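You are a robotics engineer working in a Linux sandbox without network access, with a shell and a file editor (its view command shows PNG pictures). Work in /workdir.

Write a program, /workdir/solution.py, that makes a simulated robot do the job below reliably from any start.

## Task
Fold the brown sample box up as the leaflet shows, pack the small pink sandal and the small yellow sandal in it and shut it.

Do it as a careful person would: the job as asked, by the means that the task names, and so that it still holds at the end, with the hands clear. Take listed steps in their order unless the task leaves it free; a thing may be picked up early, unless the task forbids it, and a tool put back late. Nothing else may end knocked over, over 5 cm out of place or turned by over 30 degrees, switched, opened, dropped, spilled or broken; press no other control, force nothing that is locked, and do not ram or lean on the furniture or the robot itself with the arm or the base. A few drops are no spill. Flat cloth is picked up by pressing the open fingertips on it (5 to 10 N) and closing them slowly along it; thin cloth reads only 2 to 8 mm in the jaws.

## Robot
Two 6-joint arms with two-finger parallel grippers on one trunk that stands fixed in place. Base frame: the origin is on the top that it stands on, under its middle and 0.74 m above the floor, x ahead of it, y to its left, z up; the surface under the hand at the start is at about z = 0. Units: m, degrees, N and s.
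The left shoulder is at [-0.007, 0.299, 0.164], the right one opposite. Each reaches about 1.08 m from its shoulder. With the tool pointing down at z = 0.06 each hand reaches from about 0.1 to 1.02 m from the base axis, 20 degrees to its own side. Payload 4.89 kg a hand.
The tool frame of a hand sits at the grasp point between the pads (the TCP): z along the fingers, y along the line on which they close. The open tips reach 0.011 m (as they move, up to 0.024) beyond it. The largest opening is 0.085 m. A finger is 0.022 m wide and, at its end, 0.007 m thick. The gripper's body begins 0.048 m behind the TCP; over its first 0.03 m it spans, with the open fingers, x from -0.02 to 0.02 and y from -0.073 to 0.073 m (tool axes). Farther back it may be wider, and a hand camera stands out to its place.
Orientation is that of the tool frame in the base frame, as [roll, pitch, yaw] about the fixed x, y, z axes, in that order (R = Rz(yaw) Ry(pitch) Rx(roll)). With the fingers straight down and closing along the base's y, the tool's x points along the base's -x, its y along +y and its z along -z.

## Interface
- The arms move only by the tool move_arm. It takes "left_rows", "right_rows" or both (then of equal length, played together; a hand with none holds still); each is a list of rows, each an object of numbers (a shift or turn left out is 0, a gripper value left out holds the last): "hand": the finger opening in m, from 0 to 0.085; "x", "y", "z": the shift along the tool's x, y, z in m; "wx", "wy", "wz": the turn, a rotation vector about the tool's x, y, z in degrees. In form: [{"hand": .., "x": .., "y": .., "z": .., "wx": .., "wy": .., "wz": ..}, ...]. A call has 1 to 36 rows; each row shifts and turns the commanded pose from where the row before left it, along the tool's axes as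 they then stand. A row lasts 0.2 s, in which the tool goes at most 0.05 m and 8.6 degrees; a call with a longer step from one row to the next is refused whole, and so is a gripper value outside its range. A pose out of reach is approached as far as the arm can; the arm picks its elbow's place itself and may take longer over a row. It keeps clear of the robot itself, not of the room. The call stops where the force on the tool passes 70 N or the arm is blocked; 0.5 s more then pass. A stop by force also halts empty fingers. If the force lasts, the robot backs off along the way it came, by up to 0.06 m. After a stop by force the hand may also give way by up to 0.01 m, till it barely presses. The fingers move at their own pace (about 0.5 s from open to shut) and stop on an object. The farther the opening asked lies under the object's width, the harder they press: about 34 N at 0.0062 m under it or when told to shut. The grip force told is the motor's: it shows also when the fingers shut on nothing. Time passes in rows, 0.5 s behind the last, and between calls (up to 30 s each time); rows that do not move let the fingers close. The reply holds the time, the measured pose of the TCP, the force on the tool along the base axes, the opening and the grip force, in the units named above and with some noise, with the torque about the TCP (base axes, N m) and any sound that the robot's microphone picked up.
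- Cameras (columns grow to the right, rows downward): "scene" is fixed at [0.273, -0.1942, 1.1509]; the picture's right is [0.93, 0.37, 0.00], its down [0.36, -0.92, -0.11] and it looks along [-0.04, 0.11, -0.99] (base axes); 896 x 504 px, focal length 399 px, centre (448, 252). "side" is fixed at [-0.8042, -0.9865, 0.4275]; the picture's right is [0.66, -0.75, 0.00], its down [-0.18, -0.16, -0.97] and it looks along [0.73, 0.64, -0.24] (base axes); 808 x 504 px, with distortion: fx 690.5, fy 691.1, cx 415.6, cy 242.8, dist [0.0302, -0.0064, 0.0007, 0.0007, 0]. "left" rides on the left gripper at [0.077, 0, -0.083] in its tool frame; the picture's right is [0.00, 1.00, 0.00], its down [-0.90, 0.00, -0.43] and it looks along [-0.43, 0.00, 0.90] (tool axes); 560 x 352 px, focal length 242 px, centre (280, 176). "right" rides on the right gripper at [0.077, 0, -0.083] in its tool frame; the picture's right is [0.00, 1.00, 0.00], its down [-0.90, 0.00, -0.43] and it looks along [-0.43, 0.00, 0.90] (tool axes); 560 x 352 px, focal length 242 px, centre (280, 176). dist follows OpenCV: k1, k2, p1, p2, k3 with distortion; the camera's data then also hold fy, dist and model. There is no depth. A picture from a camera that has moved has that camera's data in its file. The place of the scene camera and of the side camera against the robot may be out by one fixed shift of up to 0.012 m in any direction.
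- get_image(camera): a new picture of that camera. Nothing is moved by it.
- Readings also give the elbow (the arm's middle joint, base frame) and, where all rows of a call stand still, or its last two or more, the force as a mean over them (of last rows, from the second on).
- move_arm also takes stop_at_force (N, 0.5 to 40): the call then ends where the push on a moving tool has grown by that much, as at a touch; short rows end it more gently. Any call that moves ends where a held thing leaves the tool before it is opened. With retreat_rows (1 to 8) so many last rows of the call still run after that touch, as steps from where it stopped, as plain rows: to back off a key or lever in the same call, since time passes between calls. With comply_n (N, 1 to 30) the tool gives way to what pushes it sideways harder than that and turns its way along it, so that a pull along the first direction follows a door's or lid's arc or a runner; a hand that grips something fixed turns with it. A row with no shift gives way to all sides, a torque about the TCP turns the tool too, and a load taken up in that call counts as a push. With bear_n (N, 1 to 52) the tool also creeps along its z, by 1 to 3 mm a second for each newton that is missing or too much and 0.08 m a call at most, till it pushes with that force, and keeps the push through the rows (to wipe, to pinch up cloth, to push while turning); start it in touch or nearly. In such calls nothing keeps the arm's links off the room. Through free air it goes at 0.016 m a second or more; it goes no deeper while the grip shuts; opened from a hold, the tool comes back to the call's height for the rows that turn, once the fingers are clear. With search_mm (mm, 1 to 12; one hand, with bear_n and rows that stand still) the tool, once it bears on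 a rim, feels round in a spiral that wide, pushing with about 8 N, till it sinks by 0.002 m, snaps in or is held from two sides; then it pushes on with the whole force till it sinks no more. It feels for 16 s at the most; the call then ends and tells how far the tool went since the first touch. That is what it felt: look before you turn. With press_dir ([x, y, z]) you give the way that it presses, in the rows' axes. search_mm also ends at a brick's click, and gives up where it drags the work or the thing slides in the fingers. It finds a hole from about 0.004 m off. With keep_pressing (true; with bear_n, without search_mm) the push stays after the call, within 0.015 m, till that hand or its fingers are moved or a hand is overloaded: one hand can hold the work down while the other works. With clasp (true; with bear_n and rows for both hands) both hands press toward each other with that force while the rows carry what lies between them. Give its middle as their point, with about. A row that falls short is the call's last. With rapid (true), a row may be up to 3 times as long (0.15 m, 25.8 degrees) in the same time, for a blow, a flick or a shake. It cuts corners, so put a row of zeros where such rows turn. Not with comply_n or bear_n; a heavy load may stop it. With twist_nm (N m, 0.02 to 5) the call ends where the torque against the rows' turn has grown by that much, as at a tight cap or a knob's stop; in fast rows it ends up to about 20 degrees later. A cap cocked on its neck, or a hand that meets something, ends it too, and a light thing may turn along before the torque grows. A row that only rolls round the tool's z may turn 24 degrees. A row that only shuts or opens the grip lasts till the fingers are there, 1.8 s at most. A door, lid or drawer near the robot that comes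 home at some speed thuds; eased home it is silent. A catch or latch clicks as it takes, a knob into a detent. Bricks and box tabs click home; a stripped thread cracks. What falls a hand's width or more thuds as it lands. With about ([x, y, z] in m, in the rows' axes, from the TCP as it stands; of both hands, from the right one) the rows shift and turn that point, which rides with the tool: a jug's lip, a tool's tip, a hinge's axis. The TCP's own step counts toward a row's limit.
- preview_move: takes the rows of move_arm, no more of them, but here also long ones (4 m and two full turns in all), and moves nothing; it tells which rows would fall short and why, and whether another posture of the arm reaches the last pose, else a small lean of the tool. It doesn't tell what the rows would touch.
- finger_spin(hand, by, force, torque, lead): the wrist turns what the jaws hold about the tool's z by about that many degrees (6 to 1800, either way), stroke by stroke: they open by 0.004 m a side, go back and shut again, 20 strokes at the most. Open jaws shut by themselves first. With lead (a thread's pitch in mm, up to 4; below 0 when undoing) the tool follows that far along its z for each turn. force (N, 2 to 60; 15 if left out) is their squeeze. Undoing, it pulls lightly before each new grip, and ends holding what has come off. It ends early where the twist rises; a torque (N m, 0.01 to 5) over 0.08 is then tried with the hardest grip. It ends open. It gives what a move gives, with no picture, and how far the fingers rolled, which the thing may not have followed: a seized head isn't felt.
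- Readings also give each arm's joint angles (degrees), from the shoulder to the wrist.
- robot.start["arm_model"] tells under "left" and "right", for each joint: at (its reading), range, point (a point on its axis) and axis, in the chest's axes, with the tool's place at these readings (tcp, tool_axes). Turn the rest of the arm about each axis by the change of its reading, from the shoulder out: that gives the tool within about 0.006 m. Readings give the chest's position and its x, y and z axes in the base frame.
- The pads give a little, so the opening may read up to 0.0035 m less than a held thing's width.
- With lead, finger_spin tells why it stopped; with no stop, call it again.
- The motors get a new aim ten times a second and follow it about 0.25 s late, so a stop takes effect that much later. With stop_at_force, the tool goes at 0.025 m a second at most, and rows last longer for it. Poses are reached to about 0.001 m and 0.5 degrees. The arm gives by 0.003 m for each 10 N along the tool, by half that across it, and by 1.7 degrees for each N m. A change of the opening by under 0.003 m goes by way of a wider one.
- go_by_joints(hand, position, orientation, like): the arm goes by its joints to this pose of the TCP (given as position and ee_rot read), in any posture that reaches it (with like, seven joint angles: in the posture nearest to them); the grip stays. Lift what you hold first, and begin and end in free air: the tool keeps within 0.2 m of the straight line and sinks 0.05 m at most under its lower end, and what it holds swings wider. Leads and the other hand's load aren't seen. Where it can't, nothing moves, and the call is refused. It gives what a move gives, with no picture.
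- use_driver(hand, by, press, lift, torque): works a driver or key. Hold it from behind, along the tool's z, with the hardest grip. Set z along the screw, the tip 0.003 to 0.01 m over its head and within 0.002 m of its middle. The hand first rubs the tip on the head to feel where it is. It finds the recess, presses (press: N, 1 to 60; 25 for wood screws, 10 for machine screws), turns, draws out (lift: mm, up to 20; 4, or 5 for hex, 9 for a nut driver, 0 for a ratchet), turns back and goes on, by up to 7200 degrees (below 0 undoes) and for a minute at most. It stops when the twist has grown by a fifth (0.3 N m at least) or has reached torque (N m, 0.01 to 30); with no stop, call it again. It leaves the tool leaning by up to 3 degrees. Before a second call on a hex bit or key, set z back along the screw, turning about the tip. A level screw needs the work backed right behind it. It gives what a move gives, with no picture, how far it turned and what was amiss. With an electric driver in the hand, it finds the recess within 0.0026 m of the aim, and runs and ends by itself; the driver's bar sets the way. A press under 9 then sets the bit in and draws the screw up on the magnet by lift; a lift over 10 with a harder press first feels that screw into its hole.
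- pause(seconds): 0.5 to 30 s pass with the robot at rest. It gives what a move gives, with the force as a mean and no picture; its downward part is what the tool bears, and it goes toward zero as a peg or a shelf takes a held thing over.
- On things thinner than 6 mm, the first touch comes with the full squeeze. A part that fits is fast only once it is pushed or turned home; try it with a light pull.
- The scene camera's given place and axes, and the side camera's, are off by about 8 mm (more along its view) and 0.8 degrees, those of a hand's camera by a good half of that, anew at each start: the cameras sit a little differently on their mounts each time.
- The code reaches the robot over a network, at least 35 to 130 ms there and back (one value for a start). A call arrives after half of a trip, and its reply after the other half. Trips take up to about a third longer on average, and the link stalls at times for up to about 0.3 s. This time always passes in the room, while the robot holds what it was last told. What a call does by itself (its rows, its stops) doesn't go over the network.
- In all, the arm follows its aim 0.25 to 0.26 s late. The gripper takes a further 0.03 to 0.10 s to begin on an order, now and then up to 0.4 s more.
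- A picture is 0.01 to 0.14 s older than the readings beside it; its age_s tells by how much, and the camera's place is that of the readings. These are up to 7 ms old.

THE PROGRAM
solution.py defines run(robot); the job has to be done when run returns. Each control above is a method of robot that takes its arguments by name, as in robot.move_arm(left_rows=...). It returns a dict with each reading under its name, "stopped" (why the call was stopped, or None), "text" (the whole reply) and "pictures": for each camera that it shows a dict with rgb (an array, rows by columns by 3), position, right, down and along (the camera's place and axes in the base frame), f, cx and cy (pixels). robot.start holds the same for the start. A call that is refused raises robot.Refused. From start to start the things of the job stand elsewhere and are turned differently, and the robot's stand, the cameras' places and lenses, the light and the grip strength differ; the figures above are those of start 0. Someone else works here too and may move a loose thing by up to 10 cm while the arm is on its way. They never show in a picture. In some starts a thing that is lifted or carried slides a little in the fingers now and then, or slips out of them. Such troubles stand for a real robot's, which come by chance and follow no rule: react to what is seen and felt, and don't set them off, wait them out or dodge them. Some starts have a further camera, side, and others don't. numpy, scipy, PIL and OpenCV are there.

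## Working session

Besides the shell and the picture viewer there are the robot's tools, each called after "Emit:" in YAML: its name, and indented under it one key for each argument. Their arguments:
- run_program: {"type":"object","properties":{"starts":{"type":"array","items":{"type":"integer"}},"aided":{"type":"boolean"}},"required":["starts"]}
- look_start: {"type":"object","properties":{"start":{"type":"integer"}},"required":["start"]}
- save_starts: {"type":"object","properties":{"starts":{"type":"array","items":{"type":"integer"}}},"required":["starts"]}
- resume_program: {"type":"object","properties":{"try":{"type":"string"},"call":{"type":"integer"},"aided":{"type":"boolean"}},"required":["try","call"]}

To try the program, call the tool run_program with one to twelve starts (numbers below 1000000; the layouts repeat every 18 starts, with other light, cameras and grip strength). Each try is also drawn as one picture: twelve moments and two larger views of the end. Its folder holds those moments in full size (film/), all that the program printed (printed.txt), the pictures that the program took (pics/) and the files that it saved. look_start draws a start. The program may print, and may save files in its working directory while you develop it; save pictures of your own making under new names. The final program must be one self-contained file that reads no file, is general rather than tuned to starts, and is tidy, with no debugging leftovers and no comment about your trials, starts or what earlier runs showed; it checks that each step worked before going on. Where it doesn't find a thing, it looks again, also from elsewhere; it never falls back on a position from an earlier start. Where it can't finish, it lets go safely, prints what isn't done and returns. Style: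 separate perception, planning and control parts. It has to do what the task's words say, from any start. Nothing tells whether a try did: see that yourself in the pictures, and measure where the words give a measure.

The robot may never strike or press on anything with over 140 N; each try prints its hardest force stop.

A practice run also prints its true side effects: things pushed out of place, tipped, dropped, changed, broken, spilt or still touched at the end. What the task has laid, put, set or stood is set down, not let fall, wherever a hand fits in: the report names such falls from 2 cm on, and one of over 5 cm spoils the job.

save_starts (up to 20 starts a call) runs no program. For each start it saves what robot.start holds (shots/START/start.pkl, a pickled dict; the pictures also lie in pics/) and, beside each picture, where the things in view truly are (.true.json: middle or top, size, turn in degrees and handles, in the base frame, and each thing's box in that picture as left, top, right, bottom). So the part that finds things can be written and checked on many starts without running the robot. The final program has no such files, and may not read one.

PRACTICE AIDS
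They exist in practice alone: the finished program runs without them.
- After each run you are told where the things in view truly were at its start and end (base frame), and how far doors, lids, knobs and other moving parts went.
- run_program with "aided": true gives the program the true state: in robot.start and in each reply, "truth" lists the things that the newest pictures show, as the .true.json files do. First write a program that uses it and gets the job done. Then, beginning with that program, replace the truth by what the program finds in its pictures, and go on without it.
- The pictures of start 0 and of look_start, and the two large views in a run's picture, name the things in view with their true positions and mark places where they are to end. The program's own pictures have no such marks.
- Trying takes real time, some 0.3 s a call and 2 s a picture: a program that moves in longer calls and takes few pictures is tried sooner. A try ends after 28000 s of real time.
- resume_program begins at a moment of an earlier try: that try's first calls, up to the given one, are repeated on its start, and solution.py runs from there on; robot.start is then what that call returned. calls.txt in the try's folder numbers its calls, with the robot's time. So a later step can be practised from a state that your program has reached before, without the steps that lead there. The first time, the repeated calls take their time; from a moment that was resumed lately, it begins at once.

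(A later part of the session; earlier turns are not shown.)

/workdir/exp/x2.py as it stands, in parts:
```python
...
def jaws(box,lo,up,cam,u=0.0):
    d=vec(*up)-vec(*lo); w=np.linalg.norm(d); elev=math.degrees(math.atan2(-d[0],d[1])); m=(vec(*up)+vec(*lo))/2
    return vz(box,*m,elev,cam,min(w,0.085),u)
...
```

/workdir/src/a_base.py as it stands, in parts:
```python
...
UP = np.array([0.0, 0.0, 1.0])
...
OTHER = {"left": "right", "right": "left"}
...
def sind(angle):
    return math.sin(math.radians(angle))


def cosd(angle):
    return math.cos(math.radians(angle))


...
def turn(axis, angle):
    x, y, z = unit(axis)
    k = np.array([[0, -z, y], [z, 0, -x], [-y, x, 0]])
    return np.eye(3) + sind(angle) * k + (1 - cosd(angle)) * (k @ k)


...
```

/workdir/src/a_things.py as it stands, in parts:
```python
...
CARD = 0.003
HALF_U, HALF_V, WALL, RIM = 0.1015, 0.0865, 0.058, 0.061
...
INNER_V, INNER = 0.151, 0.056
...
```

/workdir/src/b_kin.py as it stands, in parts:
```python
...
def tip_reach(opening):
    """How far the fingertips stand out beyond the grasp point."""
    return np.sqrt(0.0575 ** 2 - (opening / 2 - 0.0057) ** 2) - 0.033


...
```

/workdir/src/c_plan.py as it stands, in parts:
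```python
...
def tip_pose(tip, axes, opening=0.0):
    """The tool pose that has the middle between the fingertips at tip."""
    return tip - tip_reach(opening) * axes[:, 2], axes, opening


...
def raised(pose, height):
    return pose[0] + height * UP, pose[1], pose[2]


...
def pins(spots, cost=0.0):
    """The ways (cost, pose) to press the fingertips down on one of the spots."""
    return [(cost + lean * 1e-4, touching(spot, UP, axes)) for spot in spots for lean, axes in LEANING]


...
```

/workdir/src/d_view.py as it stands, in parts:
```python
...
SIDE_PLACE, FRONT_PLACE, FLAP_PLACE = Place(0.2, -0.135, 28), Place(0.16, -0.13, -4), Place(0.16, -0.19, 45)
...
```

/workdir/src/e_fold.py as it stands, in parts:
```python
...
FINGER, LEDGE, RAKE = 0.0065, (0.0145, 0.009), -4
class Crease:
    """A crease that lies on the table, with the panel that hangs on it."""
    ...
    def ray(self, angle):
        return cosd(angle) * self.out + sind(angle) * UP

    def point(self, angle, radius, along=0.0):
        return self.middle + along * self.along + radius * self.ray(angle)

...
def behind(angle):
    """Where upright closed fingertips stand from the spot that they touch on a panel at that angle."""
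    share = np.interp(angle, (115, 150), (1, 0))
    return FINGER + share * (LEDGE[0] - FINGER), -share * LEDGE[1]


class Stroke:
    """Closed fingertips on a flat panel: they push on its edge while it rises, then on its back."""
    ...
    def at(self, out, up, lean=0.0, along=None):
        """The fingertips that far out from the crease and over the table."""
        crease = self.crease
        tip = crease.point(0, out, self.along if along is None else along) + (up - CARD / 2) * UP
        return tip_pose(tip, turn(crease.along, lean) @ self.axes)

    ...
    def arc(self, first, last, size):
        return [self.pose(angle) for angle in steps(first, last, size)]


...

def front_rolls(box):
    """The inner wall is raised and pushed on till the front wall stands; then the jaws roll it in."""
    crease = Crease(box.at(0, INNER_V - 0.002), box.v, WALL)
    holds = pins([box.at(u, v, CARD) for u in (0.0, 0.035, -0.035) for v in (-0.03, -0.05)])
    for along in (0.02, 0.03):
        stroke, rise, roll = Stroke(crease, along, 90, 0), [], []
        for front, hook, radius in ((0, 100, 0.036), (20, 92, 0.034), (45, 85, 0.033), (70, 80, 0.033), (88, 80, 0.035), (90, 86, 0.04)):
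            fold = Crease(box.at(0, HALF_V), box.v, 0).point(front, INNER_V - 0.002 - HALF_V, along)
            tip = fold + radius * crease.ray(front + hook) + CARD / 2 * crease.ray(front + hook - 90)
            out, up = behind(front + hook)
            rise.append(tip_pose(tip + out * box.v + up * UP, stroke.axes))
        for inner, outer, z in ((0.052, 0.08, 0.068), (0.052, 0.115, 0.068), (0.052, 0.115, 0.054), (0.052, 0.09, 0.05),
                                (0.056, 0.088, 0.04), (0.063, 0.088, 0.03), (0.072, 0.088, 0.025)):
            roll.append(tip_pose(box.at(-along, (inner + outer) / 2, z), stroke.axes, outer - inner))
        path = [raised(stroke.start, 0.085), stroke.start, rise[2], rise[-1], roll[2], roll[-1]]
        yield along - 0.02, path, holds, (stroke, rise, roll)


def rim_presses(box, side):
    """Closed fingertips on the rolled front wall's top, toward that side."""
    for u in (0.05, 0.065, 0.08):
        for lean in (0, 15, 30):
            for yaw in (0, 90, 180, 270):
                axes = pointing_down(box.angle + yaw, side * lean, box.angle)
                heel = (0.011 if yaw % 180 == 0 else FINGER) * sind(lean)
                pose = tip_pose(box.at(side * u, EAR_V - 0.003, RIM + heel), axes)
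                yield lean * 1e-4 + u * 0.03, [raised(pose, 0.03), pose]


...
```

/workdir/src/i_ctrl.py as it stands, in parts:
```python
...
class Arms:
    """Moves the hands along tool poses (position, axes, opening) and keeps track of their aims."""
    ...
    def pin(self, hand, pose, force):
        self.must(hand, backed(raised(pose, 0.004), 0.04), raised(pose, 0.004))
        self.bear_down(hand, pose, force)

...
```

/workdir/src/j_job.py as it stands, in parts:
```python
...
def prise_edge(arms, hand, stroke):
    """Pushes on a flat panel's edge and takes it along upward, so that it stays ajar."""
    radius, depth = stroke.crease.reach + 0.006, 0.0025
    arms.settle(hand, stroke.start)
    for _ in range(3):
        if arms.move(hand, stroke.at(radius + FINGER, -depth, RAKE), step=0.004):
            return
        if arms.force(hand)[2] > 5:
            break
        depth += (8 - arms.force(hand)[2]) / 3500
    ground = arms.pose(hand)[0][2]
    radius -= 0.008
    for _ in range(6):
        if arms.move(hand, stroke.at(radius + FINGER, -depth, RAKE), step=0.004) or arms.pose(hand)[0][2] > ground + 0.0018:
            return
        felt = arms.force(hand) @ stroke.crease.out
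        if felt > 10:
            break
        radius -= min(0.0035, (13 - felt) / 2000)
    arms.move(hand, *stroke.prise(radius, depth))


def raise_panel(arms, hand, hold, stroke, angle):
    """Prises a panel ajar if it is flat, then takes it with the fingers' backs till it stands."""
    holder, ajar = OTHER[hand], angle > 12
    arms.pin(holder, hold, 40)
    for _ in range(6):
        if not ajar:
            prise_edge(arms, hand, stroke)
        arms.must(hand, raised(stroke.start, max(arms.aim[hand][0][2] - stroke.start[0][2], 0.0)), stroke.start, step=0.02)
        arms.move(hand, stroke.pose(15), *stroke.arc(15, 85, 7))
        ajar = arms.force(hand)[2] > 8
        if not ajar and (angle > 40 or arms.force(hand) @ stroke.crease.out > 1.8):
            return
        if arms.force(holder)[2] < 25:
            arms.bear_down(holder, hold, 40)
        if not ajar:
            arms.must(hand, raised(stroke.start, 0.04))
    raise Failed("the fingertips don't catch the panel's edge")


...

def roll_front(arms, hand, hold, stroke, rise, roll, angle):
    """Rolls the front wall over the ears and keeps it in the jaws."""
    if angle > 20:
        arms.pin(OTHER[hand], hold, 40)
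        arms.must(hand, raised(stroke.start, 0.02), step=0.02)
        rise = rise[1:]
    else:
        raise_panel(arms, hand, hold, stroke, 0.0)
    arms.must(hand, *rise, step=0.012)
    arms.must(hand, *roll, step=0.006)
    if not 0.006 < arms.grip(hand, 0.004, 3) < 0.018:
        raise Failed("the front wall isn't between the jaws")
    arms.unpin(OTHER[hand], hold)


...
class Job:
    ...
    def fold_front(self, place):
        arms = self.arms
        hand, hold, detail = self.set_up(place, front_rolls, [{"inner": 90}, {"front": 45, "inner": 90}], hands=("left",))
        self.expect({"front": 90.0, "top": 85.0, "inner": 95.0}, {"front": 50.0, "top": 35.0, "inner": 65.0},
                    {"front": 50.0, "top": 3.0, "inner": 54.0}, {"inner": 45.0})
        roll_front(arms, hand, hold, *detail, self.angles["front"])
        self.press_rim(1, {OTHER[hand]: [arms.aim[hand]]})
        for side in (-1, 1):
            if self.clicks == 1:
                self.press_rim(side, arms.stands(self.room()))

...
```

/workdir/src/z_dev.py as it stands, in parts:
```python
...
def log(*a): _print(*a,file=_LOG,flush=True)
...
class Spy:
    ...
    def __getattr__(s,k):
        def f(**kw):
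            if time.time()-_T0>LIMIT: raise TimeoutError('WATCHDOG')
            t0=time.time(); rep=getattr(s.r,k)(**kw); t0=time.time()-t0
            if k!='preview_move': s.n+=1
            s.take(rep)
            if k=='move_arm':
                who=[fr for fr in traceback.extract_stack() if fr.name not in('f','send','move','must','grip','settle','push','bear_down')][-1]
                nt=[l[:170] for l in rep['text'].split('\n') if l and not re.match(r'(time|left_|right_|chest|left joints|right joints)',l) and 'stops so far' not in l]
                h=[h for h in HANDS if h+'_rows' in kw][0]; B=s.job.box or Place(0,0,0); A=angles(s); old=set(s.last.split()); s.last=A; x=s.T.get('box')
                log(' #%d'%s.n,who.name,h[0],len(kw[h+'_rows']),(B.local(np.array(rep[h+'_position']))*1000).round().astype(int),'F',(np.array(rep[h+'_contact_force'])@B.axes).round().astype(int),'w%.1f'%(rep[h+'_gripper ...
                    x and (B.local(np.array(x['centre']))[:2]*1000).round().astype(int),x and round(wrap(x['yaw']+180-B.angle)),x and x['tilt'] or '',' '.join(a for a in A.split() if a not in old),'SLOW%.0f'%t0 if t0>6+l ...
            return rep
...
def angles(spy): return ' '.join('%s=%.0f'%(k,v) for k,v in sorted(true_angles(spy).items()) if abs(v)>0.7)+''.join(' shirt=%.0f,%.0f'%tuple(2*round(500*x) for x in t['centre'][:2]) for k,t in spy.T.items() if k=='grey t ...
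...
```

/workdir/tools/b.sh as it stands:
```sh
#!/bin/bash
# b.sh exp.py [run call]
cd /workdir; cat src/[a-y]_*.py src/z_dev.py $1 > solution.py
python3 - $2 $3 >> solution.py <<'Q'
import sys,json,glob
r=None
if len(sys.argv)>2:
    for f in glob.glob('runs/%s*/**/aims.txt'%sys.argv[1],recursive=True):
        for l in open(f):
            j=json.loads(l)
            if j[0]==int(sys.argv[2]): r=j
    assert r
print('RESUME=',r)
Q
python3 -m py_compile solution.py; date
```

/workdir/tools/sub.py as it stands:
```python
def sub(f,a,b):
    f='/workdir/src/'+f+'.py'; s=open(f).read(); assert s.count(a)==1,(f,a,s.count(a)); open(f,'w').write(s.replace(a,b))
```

```bash
cd /workdir; cat > /tmp/p4.py <<'E'
exec(open('/workdir/tools/sub.py').read())
s=open('/workdir/src/e_fold.py').read()
a=s.index('def front_rolls'); b=s.index('def rim_presses')
s=s[:a]+'''def front_rolls(box):
    """One finger pushes the inner wall on till the front wall stands; the other gets behind that, and the jaws roll it in."""
    crease, foot = Crease(box.at(0, INNER_V - 0.002), box.v, WALL), Crease(box.at(0, HALF_V), box.v, INNER_V - 0.002 - HALF_V)
    holds = pins([box.at(u, v, CARD) for u in (0.0, 0.035, -0.035) for v in (-0.03, -0.05)])
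    for along in (0.02, 0.03):
        stroke, rise, roll = Stroke(crease, along, 90, 0), [], []
        for front, hook, radius, lean, opening in ((2, 90, 0.034, 0, 0), (20, 86, 0.027, 0, 0), (45, 79, 0.021, 8, 0.02),
                                                   (70, 74, 0.017, 16, 0.04), (90, 72, 0.017, 20, 0.04)):
            tilt = turn(crease.along, lean)
            spot = foot.point(front, foot.reach, along) + radius * crease.ray(front + hook) + CARD / 2 * crease.ray(front + hook - 90)
            out, up = behind(front + hook + lean)
            rise.append(tip_pose(spot + tilt @ ((out + opening / 2) * box.v + up * UP), tilt @ stroke.axes, opening))
        for outer, z, lean, opening in ((0.088, 0.055, 20, 0.04), (0.089, 0.05, 0, 0.037), (0.088, 0.04, 0, 0.032),
                                        (0.088, 0.03, 0, 0.025), (0.088, 0.025, 0, 0.016)):
            tilt = turn(crease.along, lean)
            roll.append(tip_pose(box.at(-along, outer, z) - opening / 2 * tilt @ box.v, tilt @ stroke.axes, opening))
        iron = [tip_pose(box.at(-along, v, z), stroke.axes) for v, z in ((0.16, 0.12), (0.07, 0.12), (0.07, 0.06), (0.1, 0.04),
                                                                         (0.17, 0.03), (0.195, CARD), (0.195, 0.09), (0.22, 0.09))]
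        path = [raised(stroke.start, 0.085), stroke.start, rise[2], rise[-1], roll[0], roll[-1]]
        yield along - 0.02, path, holds, (stroke, iron, rise, roll)


'''+s[b:]
open('/workdir/src/e_fold.py','w').write(s)
sub('j_job','''def roll_front(arms, hand, hold, stroke, rise, roll, angle):
    """Rolls the front wall over the ears and keeps it in the jaws."""
    if angle > 20:
        arms.pin(OTHER[hand], hold, 40)
        arms.must(hand, raised(stroke.start, 0.02), step=0.02)
        rise = rise[1:]
    else:
        raise_panel(arms, hand, hold, stroke, 0.0)
    arms.must(hand, *rise, step=0.012)
''','''def roll_front(arms, hand, hold, stroke, iron, rise, roll, angle):
    """Rolls the front wall over the ears and keeps it in the jaws. If it is bent already, it is smoothed out first."""
    arms.pin(OTHER[hand], hold, 40)
    if angle > 55:
        arms.must(hand, *iron, step=0.02)
    raise_panel(arms, hand, hold, stroke, angle)
    arms.must(hand, *rise, step=0.01)
''')
sub('j_job','''    arms.pin(holder, hold, 40)
    for _ in range(6):''','''    for _ in range(6):''')
sub('j_job','''    raise_panel(arms, hand, hold, stroke, angle)
    arms.must(hand, *stroke.arc(85''','''    arms.pin(OTHER[hand], hold, 40)
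    raise_panel(arms, hand, hold, stroke, angle)
    arms.must(hand, *stroke.arc(85''')
sub('j_job','*stroke.arc(15, 85, 7))','*stroke.arc(15, 85, 7), settle=3)')
sub('j_job','crease.out > 1.8','crease.out > 1.2')
sub('j_job','*detail, self.angles["front"])','*detail, self.angles["front"] + self.angles["top"] + self.angles["inner"])')
sub('z_dev',"_contact_force'])@B.axes).round().astype(int)","_contact_force'])@B.axes).round(1 if who.name=='raise_panel' else 0).astype(float if who.name=='raise_panel' else int)")
E
python3 /tmp/p4.py; cat > exp/front.py <<'E'
_must=Arms.must
def must(s,hand,*path,**k):
    if traceback.extract_stack()[-2].name=='roll_front':
        for p in path: _must(s,hand,p,**k)
    else: _must(s,hand,*path,**k)
Arms.must=must
def main(spy,job):
    job.fold_front(FRONT_PLACE); log('clicks',job.clicks)
E
tools/b.sh exp/front.py 075_start29 193
```

```text
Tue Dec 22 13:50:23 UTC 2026
```

Emit:
resume_program:
  try: "075_start29"
  call: 193
  aided: true

```text
start 29: the program ran to its end; ended at 426 s after 26 calls; force stops 0; side effects: sample box is still touched; picture: runs/077_start29/film.png
truly, at the start (base frame, m): brown sample box middle [0.179, -0.223, 0.002], turned -166.0 degrees; small pink sandal middle [0.042, 0.202, 0.015], turned -178.0 degrees; brown sample box inside top [0.18, -0.225, 0.003], turned -166.0 degrees; small yellow sandal middle [0.196, 0.082, 0.015], turned 2.0 degrees; grey t-shirt middle [0.43, -0.019, 0.047]; folded teal t-shirt middle [0.467, -0.724, 0.029], turned -89.0 degrees; brown sample box left front ear middle [0.28, -0.083, 0.002], turned to -0.0 degrees (shut 90.0, open 0.0); folded teal t-shirt middle [0.484, -0.719, 0.009], turned -91.0 degrees; brown sample box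 left side middle [0.306, -0.192, 0.002], turned to 0.0 degrees (shut 90.0, open 0.0); box leaflet middle [0.596, -0.331, 0.133], turned -88.0 degrees; brown sample box left lid wing middle [0.35, -0.418, 0.002], turned to 0.0 degrees (shut 90.0, open 0.0); brown sample box front wall middle [0.152, -0.111, 0.002], turned to -0.0 degrees (shut 90.0, open 0.0); brown sample box wall top middle [0.144, -0.079, 0.002], turned to -0.0 degrees (shut 90.0, open 0.0); brown sample box inner wall middle [0.137, -0.048, 0.002], turned to -0.0 degrees (shut 90.0, open 0.0); bent shank middle [0.257, 0.212, 0.035], turned 0.0 degrees; brown sample box left back ear middle [0.333, -0.302, 0.002], turned to 0.0 degrees (shut 90.0, open 0.0)
truly, at the end (base frame, m): brown sample box middle [0.159, -0.128, 0.001], turned 177.0 degrees; small pink sandal middle [0.042, 0.202, 0.015], turned -178.0 degrees; brown sample box inside top [0.159, -0.13, 0.003], turned 177.0 degrees; small yellow sandal middle [0.163, 0.151, 0.015], turned 180.0 degrees; brown sample box right front ear middle [0.09, -0.04, 0.032], turned to 89.1 degrees (shut 90.0, open 0.0); brown sample box front wall middle [0.166, -0.012, 0.002], turned to -0.0 degrees (shut 90.0, open 0.0); brown sample box left back ear middle [0.227, -0.214, 0.032], turned to 93.7 degrees (shut 90.0, open 0.0); brown sample box left side middle [0.262, -0.134, 0.031], turned to 86.8 degrees (shut 90.0, open 0.0); brown sample box wall top middle [0.168, 0.02, 0.002], turned to 0.8 degrees (shut 90.0, open 0.0); brown sample box inner wall middle [0.169, 0.039, 0.026], turned to 56.4 degrees (shut 90.0, open 0.0); brown sample box back wall middle [0.152, -0.244, 0.002], turned to 0.3 degrees (shut 90.0, open 0.0); brown sample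 box left front ear middle [0.237, -0.049, 0.032], turned to 88.5 degrees (shut 90.0, open 0.0); brown sample box right side middle [0.056, -0.122, 0.031], turned to 86.6 degrees (shut 90.0, open 0.0); brown sample box right back ear middle [0.08, -0.205, 0.032], turned to 93.2 degrees (shut 90.0, open 0.0); brown sample box lid middle [0.145, -0.354, 0.002], turned to -0.3 degrees (shut 90.0, open 0.0); brown sample box left lid wing middle [0.264, -0.365, 0.002], turned to 0.2 degrees (shut 90.0, open 0.0)
truly, parts that move: brown sample box left front ear turns from 90 (shut) to 0 (open) degrees: -0 at the start, -0 to 88.5 on the way, 88.5 at the end; brown sample box left side turns from 90 (shut) to 0 (open) degrees: 0 at the start, 0 to 86.8 on the way, 86.8 at the end; brown sample box left lid wing turns from 90 (shut) to 0 (open) degrees: 0 at the start, 0 to 0.2 on the way, 0.2 at the end; brown sample box front wall turns from 90 (shut) to 0 (open) degrees: -0 at the start, -0.1 to 12.2 on the way, -0 at the end; brown sample box wall top turns from 90 (shut) to 0 (open) degrees: -0 at the start, -0.3 to 13 on the way, 0.8 at the end; brown sample box inner wall turns from 90 (shut) to 0 (open) degrees: -0 at the start, -0 to 112.3 on the way, 56.4 at the end; brown sample box left back ear turns from 90 (shut) to 0 (open) degrees: 0 at the start, 0 to 93.7 on the way, 93.7 at the end; brown sample box right back ear turns from 90 (shut) to 0 (open) degrees: 93.2 at the start, 93.2 to 93.2 on the way, 93.2 at the end
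```

```bash
cd /workdir; cut -c1-140 runs/077*/log.txt; tools/b.sh exp/front.py 075_start29 219
```

```text
pair 0.013 ('left', 0, 280) 0.4s
pair 0.013 ('left', 0, 280) 0.3s
 #194 reach l 9 [-23 221 115] F [-1  0  0] w0.0 [-1 -1] 0  fw=1 lbe=94 lfe=88 ls=87 rbe=93 rfe=89 rs=87 
 #195 reach r 36 [ 84 -54 104] F [0 0 0] w0.2 [-1 -1] 0   
 #196 reach r 5 [ 55 -28 107] F [0 1 0] w0.2 [-1 -1] 0   
FIT #199 t397 (157,-128,-3.7) [-0.2 1.0 0.0] 232 5 [0.2 0.3 0.1]  ls=87/87 lfe=92/88 lbe=92/94 rs=86/87 rfe=89/89 rbe=92/93 0.3s
 #200 pin r 2 [ 32 -32  34] F [0 0 0] w0.2 [ 0 -1] 0   
 #201 pin r 3 [ 32 -32  28] F [-8 -6 29] w0.2 [ 0 -1] 0   
 #202 pin r 1 [ 32 -31  28] F [-12  -8  44] w0.2 [ 0 -1] 0   
 #203 prise_edge l 5 [-19 223  32] F [0 0 0] w0.0 [1 0] 0   
 #204 prise_edge l 3 [-20 216  24] F [ 0  4 10] w0.0 [1 0] 0   
 #205 prise_edge l 2 [-20 211  24] F [-2 15 16] w0.0 [1 0] 0   
 #206 prise_edge l 10 [-20 173  75] F [0 5 7] w0.0 [ 1 -1] 0  iw=59 wt=12 
 #207 raise_panel l 6 [-19 218  29] F [ 0.7 -0.7  0.3] w0.0 [1 0] 0  iw=26 wt=2 
 #208 raise_panel l 14 [-18 165  62] F [-0.9  3.   1.6] w0.0 [1 0] 0  fw=5 iw=71 wt=13 
 #209 roll_front l 2 [-18 162  52] F [1 4 2] w0.0 [1 0] 1  iw=82 wt=12 
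 #210 roll_front l 2 [-19 152  63] F [2 4 0] w0.0 [1 0] 1  fw=11 iw=84 
 #211 roll_front l 2 [-19 141  80] F [0 2 0] w20.4 [1 0] 1  fw=12 iw=97 wt=11 
 #212 roll_front l 2 [-20 125  84] F [0 0 2] w40.7 [1 0] 1  fw=2 iw=94 wt=9 
 #213 roll_front l 3 [-21 102  82] F [2 2 0] w40.7 [1 0] 1  fw=8 iw=112 wt=11 
 #214 roll_front l 5 [-19  76  80] F [1 1 0] w40.7 [1 0] 1  iw=56 wt=1 
 #215 roll_front l 3 [-19  69  71] F [-1  0  1] w37.2 [1 0] 1   
 #216 roll_front l 2 [-19  70  61] F [0 0 1] w32.6 [1 0] 1   
 #217 roll_front l 2 [-21  73  52] F [-1  1  1] w25.0 [2 0] 1   
 #218 roll_front l 2 [-19  79  48] F [0 1 0] w16.5 [2 0] 1   
 #219 roll_front l 4 [-19  79  48] F [-1  0  0] w4.3 [2 0] 1   
EXC Failed("the front wall isn't between the jaws") [('run', 1985), ('main', 1995), ('fold_front', 1767), ('roll_front', 1481)]
END #219 t426 13:50:56 iw=56 lbe=94 lfe=88 ls=87 rbe=93 rfe=89 rs=87 wt=1
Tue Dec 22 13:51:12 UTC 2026
```

Emit:
resume_program:
  try: "075_start29"
  call: 219
  aided: true

```text
start 29: the program ran to its end; ended at 471 s after 29 calls; force stops 0; side effects: sample box is still touched; sample box front is still touched; sample box inner is still touched; picture: runs/078_start29/film.png
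truly, at the start (base frame, m): brown sample box middle [0.179, -0.223, 0.002], turned -166.0 degrees; small pink sandal middle [0.042, 0.202, 0.015], turned -178.0 degrees; brown sample box inside top [0.18, -0.225, 0.003], turned -166.0 degrees; small yellow sandal middle [0.196, 0.082, 0.015], turned 2.0 degrees; grey t-shirt middle [0.43, -0.019, 0.047]; folded teal t-shirt middle [0.467, -0.724, 0.029], turned -89.0 degrees; brown sample box left front ear middle [0.28, -0.083, 0.002], turned to -0.0 degrees (shut 90.0, open 0.0); folded teal t-shirt middle [0.484, -0.719, 0.009], turned -91.0 degrees; brown sample box left side middle [0.306, -0.192, 0.002], turned to 0.0 degrees (shut 90.0, open 0.0); box leaflet middle [0.596, -0.331, 0.133], turned -88.0 degrees; brown sample box left lid wing middle [0.35, -0.418, 0.002], turned to 0.0 degrees (shut 90.0, open 0.0); brown sample box front wall middle [0.152, -0.111, 0.002], turned to -0.0 degrees (shut 90.0, open 0.0); brown sample box wall top middle [0.144, -0.079, 0.002], turned to -0.0 degrees (shut 90.0, open 0.0); brown sample box inner wall middle [0.137, -0.048, 0.002], turned to -0.0 degrees (shut 90.0, open 0.0); bent shank middle [0.257, 0.212, 0.035], turned 0.0 degrees; brown sample box left back ear middle [0.333, -0.302, 0.002], turned to 0.0 degrees (shut 90.0, open 0.0)
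truly, at the end (base frame, m): brown sample box middle [0.16, -0.127, 0.001], turned 177.0 degrees; small pink sandal middle [0.042, 0.202, 0.015], turned -178.0 degrees; brown sample box inside top [0.16, -0.129, 0.003], turned 177.0 degrees; small yellow sandal middle [0.163, 0.151, 0.015], turned 180.0 degrees; brown sample box wall top middle [0.165, -0.042, 0.063], turned to 26.0 degrees (shut 90.0, open 0.0); brown sample box inner wall middle [0.164, -0.06, 0.043], turned to 117.9 degrees (shut 90.0, open 0.0); brown sample box front wall middle [0.165, -0.041, 0.031], turned to 89.7 degrees (shut 90.0, open 0.0); brown sample box right front ear middle [0.09, -0.039, 0.033], turned to 89.6 degrees (shut 90.0, open 0.0); brown sample box left back ear middle [0.23, -0.213, 0.033], turned to 93.7 degrees (shut 90.0, open 0.0); brown sample box left side middle [0.264, -0.133, 0.031], turned to 85.0 degrees (shut 90.0, open 0.0); brown sample box back wall middle [0.153, -0.243, 0.002], turned to 0.3 degrees (shut 90.0, open 0.0); brown sample box left front ear middle [0.239, -0.048, 0.033], turned to 89.6 degrees (shut 90.0, open 0.0); brown sample box right side middle [0.056, -0.121, 0.031], turned to 85.0 degrees (shut 90.0, open 0.0); brown sample box right back ear middle [0.08, -0.204, 0.033], turned to 93.2 degrees (shut 90.0, open 0.0); brown sample box lid middle [0.146, -0.353, 0.002], turned to -0.3 degrees (shut 90.0, open 0.0); brown sample box left lid wing middle [0.266, -0.364, 0.002], turned to 0.2 degrees (shut 90.0, open 0.0)
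truly, parts that move: brown sample box left front ear turns from 90 (shut) to 0 (open) degrees: -0 at the start, -0 to 94.3 on the way, 89.6 at the end; brown sample box left side turns from 90 (shut) to 0 (open) degrees: 0 at the start, 0 to 86.8 on the way, 85 at the end; brown sample box left lid wing turns from 90 (shut) to 0 (open) degrees: 0 at the start, 0 to 0.2 on the way, 0.2 at the end; brown sample box front wall turns from 90 (shut) to 0 (open) degrees: -0 at the start, -0.1 to 91.2 on the way, 89.7 at the end; brown sample box wall top turns from 90 (shut) to 0 (open) degrees: -0 at the start, -2.7 to 26 on the way, 26 at the end; brown sample box inner wall turns from 90 (shut) to 0 (open) degrees: -0 at the start, -0 to 153.3 on the way, 117.9 at the end; brown sample box left back ear turns from 90 (shut) to 0 (open) degrees: 0 at the start, 0 to 93.7 on the way, 93.7 at the end; brown sample box right back ear turns from 90 (shut) to 0 (open) degrees: 93.2 at the start, 93.2 to 93.2 on the way, 93.2 at the end
```

```bash
cd /workdir; cut -c1-140 runs/078*/log.txt
```

```text
pair 0.013 ('left', 0, 342) 0.6s
pair 0.013 ('left', 0, 342) 0.4s
 #220 reach r 7 [ 53 -37 108] F [0 1 0] w0.0 [0 0] 0  fw=13 iw=84 lbe=94 lfe=89 ls=79 rbe=93 rfe=89 rs=79 wt=3 
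 #221 reach l 5 [-21 222 115] F [0 0 0] w0.0 [0 0] 0   
FIT #224 t436 (159,-128,-3.3) [-0.1 -0.7 0.2] 186 4 [0.3 0.4 0.1]  fw=11/13 wt=15/3 iw=75/84 ls=78/79 lfe=92/89 lbe=94/94 rs=80/79 rfe=91/89
 #225 pin r 2 [ 32 -25  34] F [-1  0  0] w0.0 [0 1] 0   
 #226 pin r 3 [ 33 -25  28] F [ 0 -6 23] w0.0 [0 1] 0   
 #227 pin r 2 [ 34 -25  28] F [-8 -7 45] w0.0 [0 1] 0   
 #228 roll_front l 4 [-22 160 145] F [0 0 0] w0.0 [0 1] 0   
 #229 roll_front l 5 [-20  68 144] F [0 0 0] w0.0 [0 1] 0   
 #230 roll_front l 3 [-19  70  85] F [0 1 0] w0.0 [0 1] 0   
 #231 roll_front l 2 [-19 100  65] F [ 0 -1 -1] w0.0 [0 1] 0   
 #232 roll_front l 4 [-20 171  55] F [-1  0  0] w0.0 [0 1] 0  fw=1 iw=48 wt=-1 
 #233 roll_front l 2 [-21 195  30] F [1 0 1] w0.0 [0 1] 0  iw=6 wt=-3 
 #234 roll_front l 5 [-19 197 117] F [0 0 0] w0.0 [0 1] 0  fw=12 iw=34 
 #235 roll_front l 2 [-19 220 115] F [0 1 0] w0.0 [0 1] 0   
 #236 raise_panel l 6 [-20 220  31] F [0.3 0.2 0.9] w0.0 [0 1] 0  fw=8 iw=39 wt=1 
 #237 raise_panel l 14 [-19 165  64] F [-0.3  0.1 -0.1] w0.0 [0 1] 0  fw=18 iw=66 wt=4 
 #238 roll_front l 2 [-19 163  55] F [1 1 1] w0.0 [0 1] 0  fw=10 iw=79 
 #239 roll_front l 2 [-20 153  66] F [0 0 1] w0.0 [0 1] 0  fw=23 wt=5 
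 #240 roll_front l 2 [-19 142  83] F [-1  2  1] w19.6 [0 1] 0  fw=44 iw=78 wt=6 
 #241 roll_front l 2 [-20 126  89] F [0 2 1] w39.7 [0 1] 0  fw=59 iw=82 
 #242 roll_front l 3 [-19 104  86] F [1 2 3] w39.9 [0 1] 0  fw=64 iw=93 wt=7 
 #243 roll_front l 5 [-20  78  85] F [0 2 3] w39.9 [0 1] 0  fw=89 iw=81 wt=6 
 #244 roll_front l 3 [-20  70  82] F [-1  7 20] w32.8 [1 1] 0  fw=91 iw=98 lfe=94 ls=80 rfe=94 rs=80 wt=4 
 #245 roll_front l 2 [-20  71  80] F [-7  8 34] w33.8 [1 1] 0  iw=101 lfe=93 ls=81 rfe=93 rs=81 wt=5 
 #246 roll_front l 2 [-20  74  71] F [-3 12 40] w28.7 [1 1] 0  fw=90 iw=112 lfe=91 ls=83 rfe=91 rs=83 wt=15 
 #247 roll_front l 2 [-20  76  68] F [-3  2 44] w26.9 [1 1] 0  iw=114 lfe=90 ls=84 rfe=90 rs=84 wt=19 
 #248 roll_front l 4 [-20  77  65] F [-3  5 35] w23.5 [1 1] 0  iw=118 ls=85 rs=85 wt=26 
EXC Failed("the front wall isn't between the jaws") [('run', 1985), ('main', 1995), ('fold_front', 1767), ('roll_front', 1481)]
END #248 t471 13:52:09 fw=90 iw=118 lbe=94 lfe=90 ls=85 rbe=93 rfe=90 rs=85 wt=26
```

```bash
cd /workdir; cat > /tmp/p5.py <<'E'
exec(open('/workdir/tools/sub.py').read())
s=open('/workdir/src/e_fold.py').read()
a=s.index('def front_rolls'); b=s.index('def rim_presses')
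s=s[:a]+'''class FrontStroke(Stroke):
    """Leaning fingertips get under the inner wall, so that it takes the front wall up with it."""

    def pose(self, angle):
        front, length = np.interp(angle, (50, 145), (0, 90)), INNER_V - 0.002 - HALF_V
        if angle + self.lean <= 90:
            radius, out, up = self.crease.reach, LEDGE[0] - 0.002, -0.019
        else:
            radius, out, up = np.interp(angle, (65, 130), (self.crease.reach - 0.01, 0.03)), *behind(angle + self.lean)
        return self.at(length * (cosd(front) - 1) + radius * cosd(angle) + out * cosd(self.lean) + up * sind(self.lean),
                       max(0.005, CARD + length * sind(front) + radius * sind(angle) - out * sind(self.lean) + up * cosd(self.lean)),
                       self.lean)


def front_rolls(box):
    """One finger pushes the inner wall on till the front wall stands; the other gets behind that, and the jaws roll it in."""
    crease = Crease(box.at(0, INNER_V - 0.002), box.v, WALL)
    holds = pins([box.at(u, v, CARD) for u in (0.0, 0.035, -0.035) for v in (-0.03, -0.05)])
    for along in (0.02, 0.03):
        stroke = FrontStroke(crease, along, 90, 25)
        position, axes, _ = stroke.pose(160)
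        tip, outward = position + tip_reach(0) * axes[:, 2], crease.ray(-stroke.lean)
        roll = [tip_pose(tip + opening / 2 * outward, axes, opening) for opening in (0.013, 0.026, 0.04, 0.04)]
        roll += [tip_pose(box.at(-along, outer, z) - opening / 2 * crease.ray(-lean), turn(crease.along, lean) @ stroke.axes, opening)
                 for outer, z, lean, opening in ((0.088, 0.052, stroke.lean, 0.04), (0.089, 0.05, 0, 0.037), (0.088, 0.04, 0, 0.032),
                                                 (0.088, 0.03, 0, 0.025), (0.088, 0.025, 0, 0.016))]
        iron = [tip_pose(box.at(-along, v, z), stroke.axes) for v, z in ((0.16, 0.12), (0.07, 0.12), (0.07, 0.06), (0.1, 0.04),
                                                                         (0.17, 0.03), (0.195, CARD), (0.195, 0.09), (0.22, 0.09))]
        path = [raised(stroke.start, 0.085), stroke.start, *stroke.arc(-30, 150, 45), roll[4], roll[-1]]
        yield along - 0.02, path, holds, (stroke, iron, roll)


'''+s[b:]
open('/workdir/src/e_fold.py','w').write(s)
sub('j_job','stroke, iron, rise, roll, angle','stroke, iron, roll, angle')
sub('j_job','arms.must(hand, *rise, step=0.01)','arms.must(hand, *stroke.arc(85, 160, 6))')
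sub('j_job','< 0.018:','< 0.026:')
E
python3 /tmp/p5.py; sed -i "s/name=='roll_front'/name in('roll_front','raise_panel')/" exp/front.py; tools/b.sh exp/front.py 075_start29 193
```

```text
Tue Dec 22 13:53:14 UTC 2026
```

Emit:
resume_program:
  try: "075_start29"
  call: 193
  aided: true

```text
start 29: the program ran to its end; ended at 383 s after 0 calls; force stops 0; side effects: none; picture: runs/079_start29/film.png
truly, at the start (base frame, m): brown sample box middle [0.179, -0.223, 0.002], turned -166.0 degrees; small pink sandal middle [0.042, 0.202, 0.015], turned -178.0 degrees; brown sample box inside top [0.18, -0.225, 0.003], turned -166.0 degrees; small yellow sandal middle [0.196, 0.082, 0.015], turned 2.0 degrees; grey t-shirt middle [0.43, -0.019, 0.047]; folded teal t-shirt middle [0.467, -0.724, 0.029], turned -89.0 degrees; brown sample box left front ear middle [0.28, -0.083, 0.002], turned to -0.0 degrees (shut 90.0, open 0.0); folded teal t-shirt middle [0.484, -0.719, 0.009], turned -91.0 degrees; brown sample box left side middle [0.306, -0.192, 0.002], turned to 0.0 degrees (shut 90.0, open 0.0); box leaflet middle [0.596, -0.331, 0.133], turned -88.0 degrees; brown sample box left lid wing middle [0.35, -0.418, 0.002], turned to 0.0 degrees (shut 90.0, open 0.0); brown sample box front wall middle [0.152, -0.111, 0.002], turned to -0.0 degrees (shut 90.0, open 0.0); brown sample box wall top middle [0.144, -0.079, 0.002], turned to -0.0 degrees (shut 90.0, open 0.0); brown sample box inner wall middle [0.137, -0.048, 0.002], turned to -0.0 degrees (shut 90.0, open 0.0); bent shank middle [0.257, 0.212, 0.035], turned 0.0 degrees; brown sample box left back ear middle [0.333, -0.302, 0.002], turned to 0.0 degrees (shut 90.0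, open 0.0)
truly, at the end (base frame, m): brown sample box middle [0.157, -0.129, 0.002], turned 176.0 degrees; small pink sandal middle [0.042, 0.202, 0.015], turned -178.0 degrees; brown sample box inside top [0.157, -0.13, 0.003], turned 176.0 degrees; small yellow sandal middle [0.163, 0.151, 0.015], turned 180.0 degrees; brown sample box right back ear middle [0.078, -0.205, 0.032], turned to 93.2 degrees (shut 90.0, open 0.0); brown sample box right side middle [0.054, -0.122, 0.031], turned to 86.6 degrees (shut 90.0, open 0.0); brown sample box back wall middle [0.15, -0.244, 0.002], turned to 0.1 degrees (shut 90.0, open 0.0); brown sample box lid flap middle [0.136, -0.46, 0.002], turned to 0.0 degrees (shut 90.0, open 0.0); brown sample box left lid wing middle [0.262, -0.366, 0.002], turned to 0.2 degrees (shut 90.0, open 0.0); brown sample box left back ear middle [0.226, -0.215, 0.032], turned to 93.7 degrees (shut 90.0, open 0.0); brown sample box right front ear middle [0.089, -0.041, 0.032], turned to 89.1 degrees (shut 90.0, open 0.0); brown sample box lid middle [0.142, -0.355, 0.002], turned to -0.1 degrees (shut 90.0, open 0.0); brown sample box right lid wing middle [0.023, -0.35, 0.002], turned to 0.1 degrees (shut 90.0, open 0.0); brown sample box left side middle [0.26, -0.135, 0.031], turned to 86.8 degrees (shut 90.0, open 0.0); brown sample box left front ear middle [0.236, -0.05, 0.032], turned to 88.5 degrees (shut 90.0, open 0.0); brown sample box front wall middle [0.165, -0.013, 0.002], turned to 0.9 degrees (shut 90.0, open 0.0)
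truly, parts that move: brown sample box left front ear turns from 90 (shut) to 0 (open) degrees: -0 at the start, -0 to 88.5 on the way, 88.5 at the end; brown sample box left side turns from 90 (shut) to 0 (open) degrees: 0 at the start, 0 to 86.8 on the way, 86.8 at the end; brown sample box left lid wing turns from 90 (shut) to 0 (open) degrees: 0 at the start, 0 to 0.2 on the way, 0.2 at the end; brown sample box front wall turns from 90 (shut) to 0 (open) degrees: -0 at the start, -0 to 0.9 on the way, 0.9 at the end; brown sample box wall top turns from 90 (shut) to 0 (open) degrees: -0 at the start, -0 to -0 on the way, -0 at the end; brown sample box inner wall turns from 90 (shut) to 0 (open) degrees: -0 at the start, -0 to -0 on the way, -0 at the end; brown sample box left back ear turns from 90 (shut) to 0 (open) degrees: 0 at the start, 0 to 93.7 on the way, 93.7 at the end; brown sample box right back ear turns from 90 (shut) to 0 (open) degrees: 93.2 at the start, 93.2 to 93.2 on the way, 93.2 at the end
```

```bash
cd /workdir; tail -n +12 runs/079*/log.txt | cut -c1-140; tools/b.sh exp/front.py 075_start29 219
```

```text
pair -0.005 None 0.0s
pair -0.005 None 0.0s
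pair -0.005 None 0.0s
pair -0.005 None 0.0s
pair -0.005 None 0.0s
pair -0.005 None 0.0s
pair -0.005 None 0.0s
pair -0.005 None 0.0s
pair -0.005 None 0.0s
EXC Failed('no room to work on the box') [('run', 1995), ('main', 2005), ('fold_front', 1774), ('set_up', 1734), ('bring', 1724), ('chosen',
END #193 t0 13:53:21 fw=1 lbe=94 lfe=88 ls=87 rbe=93 rfe=89 rs=87
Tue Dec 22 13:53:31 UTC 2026
```

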